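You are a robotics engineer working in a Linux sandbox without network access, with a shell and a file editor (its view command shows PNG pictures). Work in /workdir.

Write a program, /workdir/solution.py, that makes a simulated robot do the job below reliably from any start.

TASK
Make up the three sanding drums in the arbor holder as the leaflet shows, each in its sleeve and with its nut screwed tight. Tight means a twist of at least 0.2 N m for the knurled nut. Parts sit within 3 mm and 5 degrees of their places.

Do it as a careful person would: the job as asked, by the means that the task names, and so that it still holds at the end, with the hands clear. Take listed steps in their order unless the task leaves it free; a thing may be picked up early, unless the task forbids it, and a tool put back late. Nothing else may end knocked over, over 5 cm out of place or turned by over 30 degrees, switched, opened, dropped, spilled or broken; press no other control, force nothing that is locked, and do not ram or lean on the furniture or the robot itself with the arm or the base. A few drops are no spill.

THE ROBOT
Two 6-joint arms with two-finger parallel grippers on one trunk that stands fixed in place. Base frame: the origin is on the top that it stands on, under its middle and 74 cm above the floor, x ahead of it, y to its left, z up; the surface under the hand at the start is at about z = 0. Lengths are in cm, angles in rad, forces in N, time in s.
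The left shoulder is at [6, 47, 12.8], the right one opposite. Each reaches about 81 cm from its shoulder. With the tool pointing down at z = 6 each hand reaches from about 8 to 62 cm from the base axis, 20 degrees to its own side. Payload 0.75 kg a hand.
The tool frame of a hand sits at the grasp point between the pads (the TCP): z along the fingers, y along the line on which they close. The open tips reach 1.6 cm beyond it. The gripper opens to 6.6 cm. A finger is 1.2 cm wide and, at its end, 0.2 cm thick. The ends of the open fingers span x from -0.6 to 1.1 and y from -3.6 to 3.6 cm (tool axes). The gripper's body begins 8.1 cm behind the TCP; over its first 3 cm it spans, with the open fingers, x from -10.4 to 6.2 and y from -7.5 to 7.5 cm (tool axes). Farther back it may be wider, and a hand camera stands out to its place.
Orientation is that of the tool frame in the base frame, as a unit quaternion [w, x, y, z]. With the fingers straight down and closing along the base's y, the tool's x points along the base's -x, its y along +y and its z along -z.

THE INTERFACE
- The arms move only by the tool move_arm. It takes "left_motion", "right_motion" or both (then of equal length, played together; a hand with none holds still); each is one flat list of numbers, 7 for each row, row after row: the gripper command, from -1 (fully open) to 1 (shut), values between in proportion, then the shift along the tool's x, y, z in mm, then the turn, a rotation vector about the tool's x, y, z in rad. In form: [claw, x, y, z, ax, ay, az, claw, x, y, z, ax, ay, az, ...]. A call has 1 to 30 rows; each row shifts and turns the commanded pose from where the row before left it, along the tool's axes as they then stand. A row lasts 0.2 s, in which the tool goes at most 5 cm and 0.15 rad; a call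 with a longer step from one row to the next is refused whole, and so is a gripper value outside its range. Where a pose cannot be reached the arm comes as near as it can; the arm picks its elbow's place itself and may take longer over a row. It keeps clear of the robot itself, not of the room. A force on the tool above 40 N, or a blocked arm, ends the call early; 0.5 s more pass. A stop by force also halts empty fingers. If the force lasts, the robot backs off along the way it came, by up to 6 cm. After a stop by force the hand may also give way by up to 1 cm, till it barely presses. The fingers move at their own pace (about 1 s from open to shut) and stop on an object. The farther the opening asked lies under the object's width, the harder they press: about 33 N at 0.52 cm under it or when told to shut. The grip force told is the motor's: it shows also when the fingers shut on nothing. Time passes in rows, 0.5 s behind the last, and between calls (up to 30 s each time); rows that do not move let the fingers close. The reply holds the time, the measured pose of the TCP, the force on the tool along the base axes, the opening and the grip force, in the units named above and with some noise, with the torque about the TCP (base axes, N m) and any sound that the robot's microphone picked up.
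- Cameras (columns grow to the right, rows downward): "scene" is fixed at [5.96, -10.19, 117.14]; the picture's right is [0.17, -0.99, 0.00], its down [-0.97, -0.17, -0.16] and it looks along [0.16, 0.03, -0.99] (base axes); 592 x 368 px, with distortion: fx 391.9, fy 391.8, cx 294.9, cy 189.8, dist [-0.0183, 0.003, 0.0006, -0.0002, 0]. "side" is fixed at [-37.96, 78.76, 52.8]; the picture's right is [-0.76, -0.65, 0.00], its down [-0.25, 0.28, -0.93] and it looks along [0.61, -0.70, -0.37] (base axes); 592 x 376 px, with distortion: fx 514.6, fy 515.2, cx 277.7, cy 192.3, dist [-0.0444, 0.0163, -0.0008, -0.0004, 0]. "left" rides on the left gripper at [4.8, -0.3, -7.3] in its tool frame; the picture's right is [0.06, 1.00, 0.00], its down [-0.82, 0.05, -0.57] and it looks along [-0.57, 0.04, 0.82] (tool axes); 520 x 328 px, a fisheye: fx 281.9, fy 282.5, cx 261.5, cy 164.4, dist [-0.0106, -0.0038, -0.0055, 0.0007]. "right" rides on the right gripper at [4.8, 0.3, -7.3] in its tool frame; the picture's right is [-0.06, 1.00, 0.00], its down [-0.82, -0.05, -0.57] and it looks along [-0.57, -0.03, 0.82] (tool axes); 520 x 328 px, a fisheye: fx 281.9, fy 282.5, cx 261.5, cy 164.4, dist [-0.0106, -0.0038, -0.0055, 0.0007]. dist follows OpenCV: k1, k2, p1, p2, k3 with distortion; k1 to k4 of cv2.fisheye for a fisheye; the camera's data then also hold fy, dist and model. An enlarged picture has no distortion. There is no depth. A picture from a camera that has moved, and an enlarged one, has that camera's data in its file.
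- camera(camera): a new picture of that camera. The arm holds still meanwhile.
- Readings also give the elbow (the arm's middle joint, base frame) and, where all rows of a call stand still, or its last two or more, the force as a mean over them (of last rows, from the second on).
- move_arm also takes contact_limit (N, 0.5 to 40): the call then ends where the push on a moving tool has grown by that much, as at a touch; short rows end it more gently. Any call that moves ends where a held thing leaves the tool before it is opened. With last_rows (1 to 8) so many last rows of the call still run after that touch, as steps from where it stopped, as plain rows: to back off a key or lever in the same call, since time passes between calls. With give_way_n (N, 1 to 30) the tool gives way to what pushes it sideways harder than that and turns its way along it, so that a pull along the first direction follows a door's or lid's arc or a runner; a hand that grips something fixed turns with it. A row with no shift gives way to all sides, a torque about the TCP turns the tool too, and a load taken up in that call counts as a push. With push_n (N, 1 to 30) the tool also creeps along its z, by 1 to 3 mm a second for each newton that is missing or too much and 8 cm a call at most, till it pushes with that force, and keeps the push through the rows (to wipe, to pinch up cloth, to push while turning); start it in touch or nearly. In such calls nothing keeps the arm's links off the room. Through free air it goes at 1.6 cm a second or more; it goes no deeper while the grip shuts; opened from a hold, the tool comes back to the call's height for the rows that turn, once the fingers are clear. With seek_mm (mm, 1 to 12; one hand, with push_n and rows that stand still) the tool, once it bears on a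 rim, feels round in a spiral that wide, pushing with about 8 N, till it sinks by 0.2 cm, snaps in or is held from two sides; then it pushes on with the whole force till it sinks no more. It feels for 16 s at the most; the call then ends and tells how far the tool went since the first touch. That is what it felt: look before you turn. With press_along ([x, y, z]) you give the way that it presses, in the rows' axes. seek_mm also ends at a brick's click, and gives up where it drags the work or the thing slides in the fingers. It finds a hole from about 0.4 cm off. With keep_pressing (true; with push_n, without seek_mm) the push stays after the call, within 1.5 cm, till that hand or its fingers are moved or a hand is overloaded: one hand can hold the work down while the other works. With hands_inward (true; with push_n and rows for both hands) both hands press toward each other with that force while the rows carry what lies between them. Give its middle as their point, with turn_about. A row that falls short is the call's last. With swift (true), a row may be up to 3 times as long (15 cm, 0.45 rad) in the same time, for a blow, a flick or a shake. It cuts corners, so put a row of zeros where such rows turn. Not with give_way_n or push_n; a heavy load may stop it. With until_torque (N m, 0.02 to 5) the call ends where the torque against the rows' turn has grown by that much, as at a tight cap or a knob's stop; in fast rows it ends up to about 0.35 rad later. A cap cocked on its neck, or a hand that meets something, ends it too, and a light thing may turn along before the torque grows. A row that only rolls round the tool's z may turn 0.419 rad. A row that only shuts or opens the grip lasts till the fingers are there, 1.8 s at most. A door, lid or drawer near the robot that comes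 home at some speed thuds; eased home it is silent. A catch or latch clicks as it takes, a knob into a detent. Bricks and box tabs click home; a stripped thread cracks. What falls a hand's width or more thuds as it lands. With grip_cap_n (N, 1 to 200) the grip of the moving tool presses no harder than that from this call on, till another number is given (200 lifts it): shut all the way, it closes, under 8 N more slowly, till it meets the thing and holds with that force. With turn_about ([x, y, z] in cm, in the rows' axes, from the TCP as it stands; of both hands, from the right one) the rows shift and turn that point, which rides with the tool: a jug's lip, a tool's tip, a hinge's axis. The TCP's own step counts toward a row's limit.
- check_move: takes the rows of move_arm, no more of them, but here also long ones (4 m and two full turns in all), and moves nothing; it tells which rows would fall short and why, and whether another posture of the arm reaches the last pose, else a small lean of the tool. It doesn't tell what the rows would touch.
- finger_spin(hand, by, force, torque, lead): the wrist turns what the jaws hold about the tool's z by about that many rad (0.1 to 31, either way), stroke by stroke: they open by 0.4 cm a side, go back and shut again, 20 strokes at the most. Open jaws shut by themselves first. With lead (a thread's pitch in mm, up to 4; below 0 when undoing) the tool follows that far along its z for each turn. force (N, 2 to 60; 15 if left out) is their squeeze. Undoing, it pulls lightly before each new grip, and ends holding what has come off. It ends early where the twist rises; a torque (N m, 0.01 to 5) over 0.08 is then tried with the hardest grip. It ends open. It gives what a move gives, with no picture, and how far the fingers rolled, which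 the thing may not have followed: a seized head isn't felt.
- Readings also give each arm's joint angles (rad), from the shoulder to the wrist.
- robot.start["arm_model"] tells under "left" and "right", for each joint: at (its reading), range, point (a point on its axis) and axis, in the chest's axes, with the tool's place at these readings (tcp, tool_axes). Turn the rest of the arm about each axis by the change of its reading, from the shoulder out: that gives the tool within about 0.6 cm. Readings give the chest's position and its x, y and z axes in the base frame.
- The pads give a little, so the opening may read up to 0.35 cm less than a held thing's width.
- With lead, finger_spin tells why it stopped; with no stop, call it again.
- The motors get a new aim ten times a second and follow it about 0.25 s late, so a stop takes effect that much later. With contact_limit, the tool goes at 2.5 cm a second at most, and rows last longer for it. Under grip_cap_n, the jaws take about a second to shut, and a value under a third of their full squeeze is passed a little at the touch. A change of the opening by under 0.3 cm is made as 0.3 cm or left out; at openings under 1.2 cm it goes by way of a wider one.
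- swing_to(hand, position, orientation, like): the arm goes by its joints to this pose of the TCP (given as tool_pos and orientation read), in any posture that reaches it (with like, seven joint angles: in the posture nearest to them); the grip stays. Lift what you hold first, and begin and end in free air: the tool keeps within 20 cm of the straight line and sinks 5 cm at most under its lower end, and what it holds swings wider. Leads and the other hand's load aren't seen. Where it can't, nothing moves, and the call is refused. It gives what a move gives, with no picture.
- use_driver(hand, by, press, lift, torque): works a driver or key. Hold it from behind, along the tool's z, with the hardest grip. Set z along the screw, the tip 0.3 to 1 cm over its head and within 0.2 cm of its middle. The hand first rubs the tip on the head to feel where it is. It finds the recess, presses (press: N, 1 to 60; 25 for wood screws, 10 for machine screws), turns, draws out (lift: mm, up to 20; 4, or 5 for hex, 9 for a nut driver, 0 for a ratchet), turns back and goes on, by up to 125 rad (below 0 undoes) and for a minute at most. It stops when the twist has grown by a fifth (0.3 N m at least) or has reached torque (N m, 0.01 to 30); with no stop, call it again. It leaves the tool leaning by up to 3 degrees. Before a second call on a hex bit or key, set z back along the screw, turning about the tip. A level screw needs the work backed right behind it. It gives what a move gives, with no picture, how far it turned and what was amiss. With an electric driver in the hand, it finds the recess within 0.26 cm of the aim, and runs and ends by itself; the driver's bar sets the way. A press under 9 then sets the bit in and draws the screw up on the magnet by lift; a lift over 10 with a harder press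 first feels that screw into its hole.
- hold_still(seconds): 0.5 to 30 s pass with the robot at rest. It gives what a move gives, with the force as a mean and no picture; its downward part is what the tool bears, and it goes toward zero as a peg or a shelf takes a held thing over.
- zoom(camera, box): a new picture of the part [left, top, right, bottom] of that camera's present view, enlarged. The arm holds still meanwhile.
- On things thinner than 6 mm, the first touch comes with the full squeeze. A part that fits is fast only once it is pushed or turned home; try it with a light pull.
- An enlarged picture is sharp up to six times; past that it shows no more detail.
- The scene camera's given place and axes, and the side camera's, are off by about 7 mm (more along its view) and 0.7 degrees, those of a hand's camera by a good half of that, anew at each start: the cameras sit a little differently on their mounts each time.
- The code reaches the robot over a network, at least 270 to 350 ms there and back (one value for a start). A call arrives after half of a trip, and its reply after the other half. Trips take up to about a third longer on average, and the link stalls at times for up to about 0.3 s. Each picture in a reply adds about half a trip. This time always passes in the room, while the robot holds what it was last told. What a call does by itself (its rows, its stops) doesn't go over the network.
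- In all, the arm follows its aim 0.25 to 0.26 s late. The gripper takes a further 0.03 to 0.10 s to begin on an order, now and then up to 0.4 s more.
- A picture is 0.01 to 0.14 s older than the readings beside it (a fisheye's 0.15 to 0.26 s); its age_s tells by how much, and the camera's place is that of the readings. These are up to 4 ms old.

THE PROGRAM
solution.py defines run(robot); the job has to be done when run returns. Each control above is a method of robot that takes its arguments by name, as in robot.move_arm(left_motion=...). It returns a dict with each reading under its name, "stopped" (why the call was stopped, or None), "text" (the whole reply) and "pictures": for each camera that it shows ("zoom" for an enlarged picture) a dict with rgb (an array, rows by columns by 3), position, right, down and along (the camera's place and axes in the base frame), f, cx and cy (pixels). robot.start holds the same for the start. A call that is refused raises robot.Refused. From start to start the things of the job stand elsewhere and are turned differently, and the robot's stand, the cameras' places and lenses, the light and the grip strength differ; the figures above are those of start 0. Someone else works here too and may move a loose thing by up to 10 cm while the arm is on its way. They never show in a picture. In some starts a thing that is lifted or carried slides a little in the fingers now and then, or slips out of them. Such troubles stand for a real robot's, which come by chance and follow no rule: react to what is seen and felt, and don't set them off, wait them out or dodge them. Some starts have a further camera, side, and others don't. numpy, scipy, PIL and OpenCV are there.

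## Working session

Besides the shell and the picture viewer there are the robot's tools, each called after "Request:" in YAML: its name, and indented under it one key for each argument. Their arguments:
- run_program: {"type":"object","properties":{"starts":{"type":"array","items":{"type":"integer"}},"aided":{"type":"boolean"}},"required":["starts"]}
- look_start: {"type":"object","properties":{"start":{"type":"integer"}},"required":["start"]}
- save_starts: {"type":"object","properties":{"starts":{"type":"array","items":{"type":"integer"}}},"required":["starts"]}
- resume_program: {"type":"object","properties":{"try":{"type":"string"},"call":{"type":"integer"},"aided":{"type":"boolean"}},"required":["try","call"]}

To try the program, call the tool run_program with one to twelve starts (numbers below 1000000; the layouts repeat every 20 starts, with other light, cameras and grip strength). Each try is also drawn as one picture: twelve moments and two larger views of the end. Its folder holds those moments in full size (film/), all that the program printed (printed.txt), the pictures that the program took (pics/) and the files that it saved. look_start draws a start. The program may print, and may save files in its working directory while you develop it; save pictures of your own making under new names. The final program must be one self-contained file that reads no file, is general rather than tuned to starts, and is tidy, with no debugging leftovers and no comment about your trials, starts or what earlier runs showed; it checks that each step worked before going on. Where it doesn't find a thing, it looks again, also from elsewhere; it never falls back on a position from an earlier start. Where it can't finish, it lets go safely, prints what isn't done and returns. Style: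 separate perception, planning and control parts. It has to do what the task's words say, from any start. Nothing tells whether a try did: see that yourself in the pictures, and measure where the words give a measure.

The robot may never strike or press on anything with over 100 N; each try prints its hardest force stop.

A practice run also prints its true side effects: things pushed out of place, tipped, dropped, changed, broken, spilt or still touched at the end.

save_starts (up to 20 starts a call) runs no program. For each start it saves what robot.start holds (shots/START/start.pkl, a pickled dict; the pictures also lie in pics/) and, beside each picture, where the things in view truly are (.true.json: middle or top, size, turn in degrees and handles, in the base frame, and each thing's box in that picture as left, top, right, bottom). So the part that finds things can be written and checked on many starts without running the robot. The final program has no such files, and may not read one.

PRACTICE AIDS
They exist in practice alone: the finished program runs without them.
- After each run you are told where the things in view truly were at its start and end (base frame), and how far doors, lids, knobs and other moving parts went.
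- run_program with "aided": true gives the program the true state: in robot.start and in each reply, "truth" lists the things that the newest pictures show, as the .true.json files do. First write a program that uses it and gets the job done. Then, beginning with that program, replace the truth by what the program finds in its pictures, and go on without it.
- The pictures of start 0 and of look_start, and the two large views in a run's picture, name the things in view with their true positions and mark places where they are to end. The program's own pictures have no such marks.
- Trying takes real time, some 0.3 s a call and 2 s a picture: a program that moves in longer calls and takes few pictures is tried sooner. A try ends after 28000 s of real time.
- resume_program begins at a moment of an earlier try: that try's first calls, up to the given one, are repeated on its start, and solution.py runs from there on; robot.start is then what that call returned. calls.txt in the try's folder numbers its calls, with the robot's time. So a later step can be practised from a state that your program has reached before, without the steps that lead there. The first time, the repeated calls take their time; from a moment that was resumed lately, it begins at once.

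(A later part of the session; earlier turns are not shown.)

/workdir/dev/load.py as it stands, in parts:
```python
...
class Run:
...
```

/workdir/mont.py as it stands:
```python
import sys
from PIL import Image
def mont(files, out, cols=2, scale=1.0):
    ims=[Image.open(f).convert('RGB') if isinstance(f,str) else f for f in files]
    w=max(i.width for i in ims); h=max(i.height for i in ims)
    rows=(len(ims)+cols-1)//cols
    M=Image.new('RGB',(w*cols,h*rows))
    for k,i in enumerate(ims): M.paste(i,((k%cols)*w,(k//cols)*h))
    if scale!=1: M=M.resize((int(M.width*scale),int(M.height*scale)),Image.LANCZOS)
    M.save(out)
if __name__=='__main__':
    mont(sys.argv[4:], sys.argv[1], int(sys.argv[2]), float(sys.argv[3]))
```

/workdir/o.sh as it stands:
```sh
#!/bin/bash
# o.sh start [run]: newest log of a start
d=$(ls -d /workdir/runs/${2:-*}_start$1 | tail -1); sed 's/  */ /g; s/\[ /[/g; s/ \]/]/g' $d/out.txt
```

```bash
cd /workdir; ./o.sh 1 | sed -n '/===== drum/,$p' | grep -v -e holder -e settle | cut -c1-250 | head -150
```

```text
[157 272s] ===== drum medium left 0.200 None
[160 278s] sight medium drum <[40.41 26.44 -0.] tilt 0.1 yaw 0> moved [0.01 0.04 -0.] 399 474
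[162 279s] sight medium drum <[40.4 26.44 0.04] tilt 0.2 yaw 0> moved [-0.02 0.01 0.04] 388 469
[171 292s] gap 3.580 width 3.800
[173 294s] hold medium drum [0.13 -0.34 0.11 -0.13 0.02 -0.] 346 399 gap 3.580
[175 299s] hold medium drum [-0.01 0.02 -0.01 0.02 0.01 -0.] 362 399 gap 3.580
[179 304s] lower [-0.19 1.78 0.73] F [1.2 -2.3 1.5]
[180 305s] lower [-0.76 2.49 -4.15] F [5. -8.3 -0.3]
[181 307s] lower [-1.7 3.32 -13.65] F [4.7 -7.8 1.2]
[182 309s] lower [-1.98 3.69 -21.75] F [3.6 -4.2 1.2]
[183 310s] lower [-2.04 2.98 -31.63] F [4.8 -8.3 1.7]
[184 312s] lower [-2. 2.46 -38.82] F [1.9 -4.1 1.7]
[185 313s] lower [-1.61 2.07 -45.01] F [1.3 -2.8 1.9]
[186 314s] lower [-1.47 1.5 -51.37] F [1.7 -2.8 1.5]
[187 316s] lower [-1.12 1.26 -58.68] F [0.4 -2.3 2.]
[188 316s] lower [-1.05 1.42 -61.57] F [1.5 -2.5 1.4]
[189 318s] lower [-1.11 1.3 -64.39] F [0. -0.3 4.3]
[190 319s] lower [-0.98 1.13 -64.49] F [0.3 -1. 4.2]
[191 320s] lower [-0.34 0.12 -65.03] F [-0.2 -0.9 5.2]
[192 321s] lower [-0.32 -0.16 -65.13] F [0.3 0.9 9.1]
[192 321s] left -0.013
[197 326s] seated medium drum [-0.41 0.35 0.26 -0.06 -0.17 -0.] 403 452
[197 326s] ===== drum small left 0.200 None
[200 333s] sight small drum <[54.95 28.58 0.04] tilt 0.1 yaw -0> moved [0.05 -0.02 0.04] 322 360
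[202 334s] sight small drum <[54.99 28.59 0.03] tilt 0.1 yaw -0> moved [0.04 0. -0.01] 317 360
[207 343s] gap 2.270 width 2.500
[209 345s] hold small drum [0.9 -0.28 0.92 -0.03 -0.43 -0.] 227 285 gap 2.270
[211 350s] hold small drum [-0.01 0.01 0.05 -0.01 -0.05 -0.] 243 284 gap 2.270
[216 356s] lower [-0.21 1.94 6.14] F [1.3 -0.8 1.8]
[217 357s] lower [-0.92 1.8 3.56] F [1.2 -1.1 0.8]
[218 358s] lower [0.19 1.35 0.04] F [0.3 -0.4 0.8]
[219 359s] lower [0.01 1.5 -2.99] F [0.3 -1. 1.]
[220 361s] lower [-1.37 1.41 -8.16] F [-0.6 -0.5 0.3]
[221 362s] lower [-2.25 2.53 -17.65] F [1.9 -2.8 2.1]
[222 364s] lower [-2.76 3.42 -26.78] F [1.8 -2.5 2.6]
[223 365s] lower [-2.5 3. -36.06] F [0.8 -1.7 2.3]
[224 366s] lower [-2.29 2.89 -43.87] F [2. -1.2 2.4]
[225 367s] lower [-2.01 2.42 -52.3] F [1.8 -2. 3.]
[226 368s] lower [-1.54 2.05 -60.49] F [2. -2.8 3.9]
[227 370s] lower [-1.29 1.95 -63.88] F [3.2 -3.3 3.1]
[228 371s] lower [-1.26 2.07 -65.17] F [1.9 -2.2 6.4]
[229 372s] lower [-0.94 1.61 -65.36] F [0.5 -1.9 6.5]
[230 373s] lower [-0.45 0.75 -65.44] F [-0.8 1.3 10.8]
[230 373s] left -0.044
[235 378s] seated small drum [-0.22 1.07 -0.51 0.01 0.04 0.] 265 322
[235 378s] ===== drum large right 0.200 None
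[241 395s] sight large drum <[11.48 10.87 -0.01] tilt 0.2 yaw -0> moved [-0.02 0.07 -0.01] 493 546
[243 397s] sight large drum <[11.48 10.88 -0.01] tilt 0.2 yaw -0> moved [0. 0.01 0.] 478 534
[249 407s] gap 4.770 width 5.000
[251 409s] hold large drum [0.44 0.3 0.44 -0. -0.09 -0.] 424 491 gap 4.770
[253 415s] hold large drum [-0.02 -0. -0.03 0.01 0.04 -0.] 421 491 gap 4.770
[256 419s] lower [0.81 -0.81 7.51] F [1.2 -0.1 0.7]
[257 420s] lower [0.44 -0.17 4.84] F [0.6 0.8 -0.2]
[258 421s] lower [0.31 0.37 2.01] F [0.4 -1.1 -0.6]
[259 422s] lower [-0.67 1.4 -1.09] F [0.3 0. 1.7]
[260 423s] lower [-0.59 1.44 -2.98] F [0.5 0.6 0.8]
[261 424s] lower [0.09 0.28 -6.7] F [0.7 0.2 0.7]
[262 425s] lower [0.22 0.27 -13.02] F [0.1 0.1 0.5]
[263 426s] lower [-0.21 -0.07 -22.25] F [0.6 0.4 0.5]
[264 428s] lower [-1.06 -0.98 -30.54] F [0.2 0.4 0.6]
[265 429s] lower [-1.51 -1.14 -39.33] F [1. -0.8 1.6]
[266 431s] lower [-1.22 -1.2 -48.32] F [0. 0.6 1.]
[267 432s] lower [-1.16 -0.82 -57.04] F [0.5 -0.1 1.5]
[268 433s] lower [-1.47 -1.24 -59.83] F [0.6 0.4 0.6]
[269 434s] lower [-1.36 -1.14 -62.84] F [0. 1. 0.3]
[270 435s] lower [-1.59 -1.02 -65.33] F [0.2 -0.3 0.6]
[271 436s] lower [-1.19 -0.44 -65.72] F [1.2 -0.4 6.1]
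[272 437s] lower [-0.56 0.16 -65.73] F [0.4 -1.3 7.1]
[273 438s] lower [-0.19 0.53 -66.26] F [-0.3 -0.7 10.]
[273 438s] left -0.126
[278 444s] seated large drum [-1.22 -0.48 -0.26 0.06 -0.02 -0.] 441 530
[278 444s] ===== sleeve small right 0.350 None
[281 450s] sight small sleeve <[11.81 -21.16 0.02] tilt 0.1 yaw -0> moved [0.01 0.14 0.02] 247 264
[283 452s] sight small sleeve <[11.81 -21.19 0.03] tilt 0.1 yaw -0> moved [-0. -0.03 0.01] 258 264
[286 458s] gap 2.880 width 2.994
[288 460s] hold small sleeve [1.04 0.21 0.4 -0.01 -0.29 0.] 193 210 gap 2.880
[290 467s] hold small sleeve [-0.1 0.02 0.03 0.02 0.05 -0.] 194 210 gap 2.880
[295 472s] lower [-0.46 -0.13 9.51] F [5.7 9.2 1.5]
[296 474s] lower [-1.74 0.5 9.79] F [4.3 5.8 1.4]
[297 475s] lower [-0.99 0.65 9.21] F [1.2 1.6 1.4]
[298 476s] lower [-0.67 -0.63 5.54] F [-4.5 -8.4 -1.7]
[299 478s] lower [-1.11 -0.12 4.1] F [2. 3.2 -0.1]
[300 479s] lower [0.33 1. 1.22] F [5.1 9.1 2.2]
[301 480s] lower [-0.77 1.11 -1.84] F [5.5 10.1 1.6]
[302 481s] lower [-0.97 0.68 -2.35] F [5.8 9.7 2.5]
[303 482s] lower [-1.38 -0.7 -4.56] F [-3.4 -6. -2.5]
[304 483s] lower [0.04 1.37 -10.69] F [5. 9.8 1.3]
[305 485s] lower [-0.4 0.57 -19.15] F [4.8 9.7 1.1]
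[306 486s] lower [-0.55 0.39 -24.99] F [3.8 7. -0.9]
[307 487s] lower [-0.82 0.11 -35.55] F [4.7 10.4 0.2]
[308 488s] lower [-1.11 -0.18 -44.38] F [5. 9.3 0.6]
[309 489s] lower [-1. -0.6 -48.15] F [3.5 7.3 -0.6]
[310 490s] lower [-0.69 -0.74 -50.43] F [5. 8.1 -0.5]
[311 492s] lower [-0.66 -0.66 -51.85] F [4.2 7.3 1.8]
[312 492s] lower [-0.41 0.04 -52.15] F [3.6 7. 2.6]
[313 494s] lower [-0.33 0.33 -52.06] F [3.9 6.3 3.2]
[314 495s] lower [-0.16 0.6 -52.08] F [3.2 4.5 2.1]
[315 496s] lower [0.38 1.59 -52.08] F [1.9 4.4 5.8]
[315 496s] left -0.108
[320 502s] seated small sleeve [0.05 0.25 -1.34 0.01 0.23 0.] 187 189
[320 502s] ===== sleeve medium right 0.350 None
[323 506s] sight medium sleeve <[50.97 -4.66 -0.03] tilt 0.1 yaw 0> moved [-0.03 -0.06 -0.03] 334 345
[327 510s] sight medium sleeve <[50.94 -4.66 -0.06] tilt 0.1 yaw -0> moved [-0.02 -0. -0.03] 333 345
[334 521s] gap 4.160 width 4.294
[336 523s] hold medium sleeve [-0.08 0.15 0.29 -0.03 -0.03 0.] 280 316 gap 4.160
[338 527s] hold medium sleeve [0.04 0.02 0.01 0.04 -0.04 -0.] 272 314 gap 4.160
[343 533s] lower [-0.08 -0.89 6.69] F [0.2 1.2 1.3]
[344 534s] lower [0.49 -0.73 4.61] F [-0.7 1. 1.5]
[345 535s] lower [0.93 -0.03 1.68] F [0.2 0.6 1.]
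[346 536s] lower [0.42 -0.09 -0.53] F [-0.2 0.9 2.9]
[347 537s] lower [0.54 0.55 -3.64] F [-0.3 2.6 4.4]
[348 538s] lower [0.18 -0.66 -7.77] F [1.2 1. 1.9]
[349 540s] lower [0.19 -0.94 -14.87] F [0.3 0.5 1.7]
[350 541s] lower [-0.05 -0.75 -22.83] F [0.1 0.4 0.8]
[351 542s] lower [-0.19 -0.99 -29.59] F [0.8 1.3 1.7]
[352 543s] lower [-0.08 -0.13 -36.97] F [0.3 1. 2.6]
[353 545s] lower [-0.73 -1.12 -45.69] F [0.4 1.8 1.9]
[354 546s] lower [-0.49 -0.69 -48.28] F [-0.4 0.8 1.9]
[355 547s] lower [-0.68 -0.64 -51.21] F [-0.9 -0.1 1.9]
[356 548s] lower [-0.33 -0.38 -51.53] F [-1.4 1.2 3.1]
[357 549s] lower [-0.24 0.37 -52.51] F [-0.6 -1.3 5.7]
[358 550s] lower [-0.16 0.48 -53.91] F [-1.5 -1.9 6.1]
[358 550s] left -0.291
[363 556s] seated medium sleeve [-0.66 -0.36 0.38 0.04 -0.04 -0.] 256 283
[363 556s] ===== sleeve large right 0.200 None
[366 560s] sight large sleeve <[24.31 -6.98 -0.05] tilt 0.1 yaw -0> moved [0.01 0.12 -0.05] 408 412
[368 562s] sight large sleeve <[24.28 -7.02 -0.07] tilt 0.2 yaw -0> moved [-0.03 -0.04 -0.02] 409 412
[372 570s] gap 5.380 width 5.494
[374 571s] hold large sleeve [1.26 0.11 0.71 -0.31 -0.29 0.] 374 400 gap 5.380
[376 575s] hold large sleeve [0.06 -0.01 -0.01 -0.01 -0.03 0.] 368 400 gap 5.380
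[380 580s] lower [-0.09 -0.75 5.94] F [0.9 -0.3 2.]
[381 581s] lower [-1.1 -0.38 2.56] F [1.3 0.3 2.1]
[382 582s] lower [-2.09 1.38 0.86] F [0.5 1.2 1.3]
[383 583s] lower [-1.33 0.41 -3.1] F [0.9 1.4 1.6]
[384 584s] lower [-0.76 0.57 -5.69] F [-0.3 0.4 1.2]
[385 586s] lower [-0.54 0.86 -12.67] F [0.2 0.7 1.2]
[386 587s] lower [-1.14 0.2 -20.36] F [-0.4 0.6 1.8]
[387 588s] lower [-1.45 0.05 -28.16] F [-0.1 0.1 1.7]
[388 590s] lower [-0.63 0.58 -35.19] F [0.9 -0.5 2.5]
[389 591s] lower [-0.79 0.23 -43.61] F [1. 0.9 1.4]
[390 592s] lower [-1.26 0.11 -46.69] F [0.6 0.7 1.1]
[391 593s] lower [-0.86 0.32 -49.33] F [-0.1 0.5 1.8]
[392 594s] lower [-1.1 0.02 -50.63] F [0.7 0.9 2.2]
[393 595s] lower [-0.89 0.18 -51.66] F [-0.6 -0.6 4.7]
[394 596s] lower [-0.37 0.63 -53.05] F [-0.6 -0.2 5.1]
[395 598s] lower [0.16 0.93 -53.82] F [-1.1 -0.4 7.6]
[395 598s] left -0.282
[400 603s] seated large sleeve [-1.16 -0.43 -0.55 -0.01 0.1 -0.] 351 366
[400 603s] ===== nut medium right 0.000 None
[403 608s] sight nut <[25.86 -24.36 0.02] tilt 0.0 yaw 0> moved [-0.04 0.04 0.02] 156 229
```

```bash
cd /workdir; ./o.sh 1 | sed -n '/===== nut/,$p' | grep -v -e holder -e settle | cut -c1-330 | head -75; cat runs/017_start1/printed.txt | head
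```

```text
[400 603s] ===== nut medium right 0.000 None
[403 608s] sight nut <[25.86 -24.36 0.02] tilt 0.0 yaw 0> moved [-0.04 0.04 0.02] 156 229
[405 610s] sight nut <[25.86 -24.35 0.01] tilt 0.2 yaw 0> moved [-0.01 0. -0.01] 125 229
[408 616s] gap 2.500 width 2.600
[410 618s] hold nut [-0.01 0.26 0.16 0.21 0.19 -0.] 116 172 gap 2.500
[412 624s] hold nut [-0.11 -0. 0.05 0.04 0.21 0.] 113 170 gap 2.500
[415 628s] lower [-0.64 1.16 6.78] F [6. 8.5 0.2]
[416 629s] lower [-0.11 -0.28 4.09] F [6. 8.4 0.3]
[417 630s] lower [-1.33 0.41 -0.59] F [1.3 0.5 -0.8]
[418 631s] lower [-0.71 1.26 -2.3] F [2.9 4.4 1.1]
[419 632s] lower [-0.58 1.41 -3.41] F [1.4 4.1 1.4]
[420 634s] lower [-1.17 0.29 -4.36] F [-2.6 -4.4 -0.2]
[421 635s] lower [-0.78 0.7 -4.46] F [2.4 4.3 5.7]
[422 636s] lower [0.1 1.66 -4.33] F [3.3 5.1 8.3]
[422 636s] left 0.767
[424 687s] STOPPED finger_spin the arm has no room for the strokes
[424 687s] spin [] [0.95 0.79 0.73 0.07 1.62 3.06] [-0.26 -0.31 2.25] [4.5 7.8 2.8] 2.500
[425 687s] nut [-0.21 0.16 7.17 -0.41 -0.33 55.2] 0.644
[430 694s] seated medium nut [-0.43 0.53 6.8 0.45 0.8 0.] 135 229
[430 694s] ===== nut large right 0.000 None
[434 704s] sight nut <[31.96 -18.91 0.09] tilt 0.1 yaw -0> moved [-0.04 -0.01 0.09] 156 228
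[437 706s] sight nut <[31.96 -18.93 0.01] tilt 0.1 yaw -0> moved [0. -0.02 -0.08] 120 229
[441 714s] gap 2.460 width 2.600
[443 716s] hold nut [0.29 0.21 0.24 0.05 0.03 -0.] 113 166 gap 2.460
[445 720s] hold nut [-0. 0.02 -0.27 0.17 0.41 -0.] 112 166 gap 2.460
[448 724s] lower [-0.98 -0.08 7.79] F [0.9 -0.1 1.4]
[449 725s] lower [-1.42 -0.14 4.73] F [0.8 0.7 1.2]
[450 726s] lower [-0.97 0.25 2.59] F [-0.5 -0.3 0.3]
[451 727s] lower [-0.96 0.38 -1.82] F [-0.6 0.5 0.7]
[452 728s] lower [-0.91 0.17 -5.28] F [-0.4 0.1 4.4]
[453 729s] lower [-0.38 0.74 -5.33] F [0.2 0.5 10.8]
[453 729s] left 0.667
[455 800s] spin [] [0.85 0.45 1.3 0.05 1.37 2.09] [-0.12 0.02 2.59] [-2.4 -2.9 -1.] 5.820
[456 800s] nut [-0.26 -0.33 5.89 0.46 -0.02 48.73] 0.683
[457 876s] spin [] [0.85 0.45 1.31 0.05 1.36 3.05] [0.02 0.13 2.57] [0.3 -1.5 0.6] 6.590
[458 876s] nut [-0.37 -1.02 4.15 -0.21 0.15 48.73] 0.591
[459 952s] spin [] [0.84 0.47 1.28 0.06 1.38 0.51] [0.1 0.18 2.17] [-1. 0. 1.4] 6.560
[460 952s] nut [-0.26 -0.49 3.14 0.38 0.06 48.73] 0.601
[461 984s] spin [] [0.84 0.47 1.3 0.06 1.37 0.53] [0.03 0.05 1.76] [2. 2.1 0.1] 3.970
[462 984s] nut [-0.5 -0.55 1.81 -0.12 0.56 48.73] 0.654
[463 1046s] spin [] [0.83 0.48 1.34 0.08 1.33 3.06] [-0.08 -0.07 0.35] [0.6 1.4 1.2] 6.590
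[464 1046s] nut [-0.1 -0.54 1.81 -0.69 -0.46 48.73] 0.639
[465 1120s] STOPPED finger_spin the grip shut on nothing
[465 1120s] spin [] [0.83 0.47 1.31 0.08 1.34 1.61] [0.08 0.32 1.45] [2.4 1.7 0.9] 3.810
[466 1120s] nut [-1.77 -2.06 1.77 0.96 -1.83 48.74] 0.647
[471 1126s] seated large nut [0.39 -0.55 1.8 0.1 -0.88 0.] 132 229
[471 1126s] ===== nut small left 0.000 None
[476 1137s] sight nut <[34.18 25.02 -0.04] tilt 0.1 yaw 0> moved [0.08 0.02 -0.04] 164 229
[478 1139s] sight nut <[34.15 25.02 0.02] tilt 0.1 yaw 0> moved [-0.03 0. 0.06] 123 228
[482 1146s] gap 2.500 width 2.600
[484 1148s] hold nut [0.16 -0.28 0.17 -0.09 0.11 -0.] 111 173 gap 2.500
[486 1152s] hold nut [0.01 -0.11 -0.09 -0.38 0.1 0.] 115 173 gap 2.500
[491 1158s] lower [-1.54 0.78 4.13] F [1.2 -0.8 1.7]
[492 1159s] lower [-1.22 0.95 -1.03] F [-1.5 2.4 -0.1]
[493 1161s] lower [-0.18 -0.42 -5.15] F [2.8 -3.2 7.2]
[494 1162s] lower [1.03 -1.68 -5.21] F [2. -2. 9.6]
[495 1163s] lower [1.45 -2.03 -5.32] F [0.4 -0.7 11.]
[495 1163s] left 0.668
[497 1194s] STOPPED finger_spin the arm has no room for the strokes
[497 1194s] spin [] [-0.87 0.52 1.2 -0.04 1.45 3.06] [-0.26 0.1 2.26] [0.5 0.3 0.6] 2.500
[498 1194s] nut [2.05 -1.62 5.19 1.9 -3.08 -50.62] 0.242
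[503 1201s] seated small nut [-1.11 0.63 6.36 0.04 -0.06 0.] 129 228
[506 1212s] END real 855.128 cpu 37.819
```

```bash
cd /workdir/dev; python3 -c "
from load import *
r=Run('017_start1')
for k in (424,455,457,461,463,465):
    rep=r.log[k-1][3]; print(k,{a:b for a,b in rep.items() if a not in('text','pictures','truth') and not a.startswith(('left','chest','right_elbow','right_orient'))})
print(r.log[454][3]['text'][-700:]); print(r.log[421][3]['right_joint angles'],r.log[452][3]['right_joint angles'])
"; cd ..; python3 mont.py /tmp/a.png 4 .8 runs/017_start1/v41[02]*hold.jpg runs/017_start1/v45[4-9]*[nd].jpg runs/017_start1/v46*spun.jpg
```

```text
424 {'stopped': 'the arm has no room for the strokes', 'clock': 687.0, 'right_tool_pos': [37.15, -1.16, 11.37], 'right_contact_force': [4.5, 7.8, 2.8], 'right_wrist_torque': [-0.06, 0.03, 0.0], 'right_finger_gap': 2.5, 'right_grip_force': 12.8, 'right_joint angles': [0.948, 0.787, 0.0, 0.733, 0.07, 1.621, 3.058], 'fingers rolled': 3.648, 'strokes': 6}
455 {'stopped': None, 'clock': 800.0, 'right_tool_pos': [37.2, -10.18, 11.71], 'right_contact_force': [-2.4, -2.9, -1.0], 'right_mean force': [-2.26, -2.59, -1.01], 'right_wrist_torque': [0.0, -0.06, 0.06], 'right_finger_gap': 5.82, 'right_grip_force': 0.1, 'right_joint angles': [0.846, 0.452, 0.0, 1.304, 0.052, 1.37, 2.089], 'fingers rolled': 6.301, 'strokes': 8}
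457 {'stopped': None, 'clock': 876.0, 'right_tool_pos': [37.35, -10.07, 11.7], 'right_contact_force': [0.3, -1.5, 0.6], 'right_mean force': [-0.32, -0.78, 0.68], 'right_wrist_torque': [0.02, -0.02, 0.01], 'right_finger_gap': 6.59, 'right_grip_force': 0.1, 'right_joint angles': [0.846, 0.452, 0.0, 1.306, 0.052, 1.361, 3.049], 'fingers rolled': 6.109, 'strokes': 4}
461 {'stopped': None, 'clock': 984.0, 'right_tool_pos': [37.36, -10.15, 10.89], 'right_contact_force': [2.0, 2.1, 0.1], 'right_mean force': [1.76, 1.61, 0.04], 'right_wrist_torque': [0.0, 0.01, 0.04], 'right_finger_gap': 3.97, 'right_grip_force': 0.1, 'right_joint angles': [0.843, 0.471, 0.0, 1.302, 0.058, 1.367, 0.527], 'fingers rolled': 6.301, 'strokes': 4}
463 {'stopped': None, 'clock': 1045.9, 'right_tool_pos': [37.27, -10.26, 9.5], 'right_contact_force': [0.6, 1.4, 1.2], 'right_mean force': [0.17, 0.43, 1.37], 'right_wrist_torque': [0.0, 0.03, 0.02], 'right_finger_gap': 6.59, 'right_grip_force': 0.0, 'right_joint angles': [0.834, 0.478, 0.0, 1.337, 0.077, 1.326, 3.058], 'fingers rolled': 4.66, 'strokes': 4}
465 {'stopped': 'the grip shut on nothing', 'clock': 1119.5, 'right_tool_pos': [37.43, -9.88, 10.62], 'right_contact_force': [2.4, 1.7, 0.9], 'right_mean force': [2.09, 2.42, 0.78], 'right_wrist_torque': [0.08, -0.1, 0.01], 'right_finger_gap': 3.81, 'right_grip_force': 11.9, 'right_joint angles': [0.834, 0.471, 0.0, 1.311, 0.084, 1.34, 1.613], 'fingers rolled': 2.182, 'strokes': 3}
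]
left_mean force: [0.03, 0.01, 0.09]
left_wrist_torque: [-0.02, 0.0, 0.0]
left_finger_gap: 4.32
left_grip_force: 0.0
left_joint angles: [-0.548, -0.297, 0.0, 1.815, -0.002, 1.62, 0.005]
left_elbow: [3.41, 45.4, 43.21]
right_tool_pos: [37.2, -10.18, 11.71]
right_orientation: [-0.025, 0.586, 0.81, 0.011]
right_contact_force: [-2.4, -2.9, -1.0]
right_mean force: [-2.26, -2.59, -1.01]
right_wrist_torque: [0.0, -0.06, 0.06]
right_finger_gap: 5.82
right_grip_force: 0.1
right_joint angles: [0.846, 0.452, 0.0, 1.304, 0.052, 1.37, 2.089]
right_elbow: [18.2, -33.2, 37.2]
chest position: [0.01, 0.0, 12.81]
chest axes: [[1.0, 0.0, 0.0], [0.0, 1.0, 0.0], [0.0, 0.0, 1.0]]
fingers rolled: 6.301
strokes: 8
[0.955, 0.768, 0.0, 0.759, 0.056, 1.58, 0.042] [0.843, 0.442, 0.0, 1.325, 0.059, 1.337, 0.045]
```

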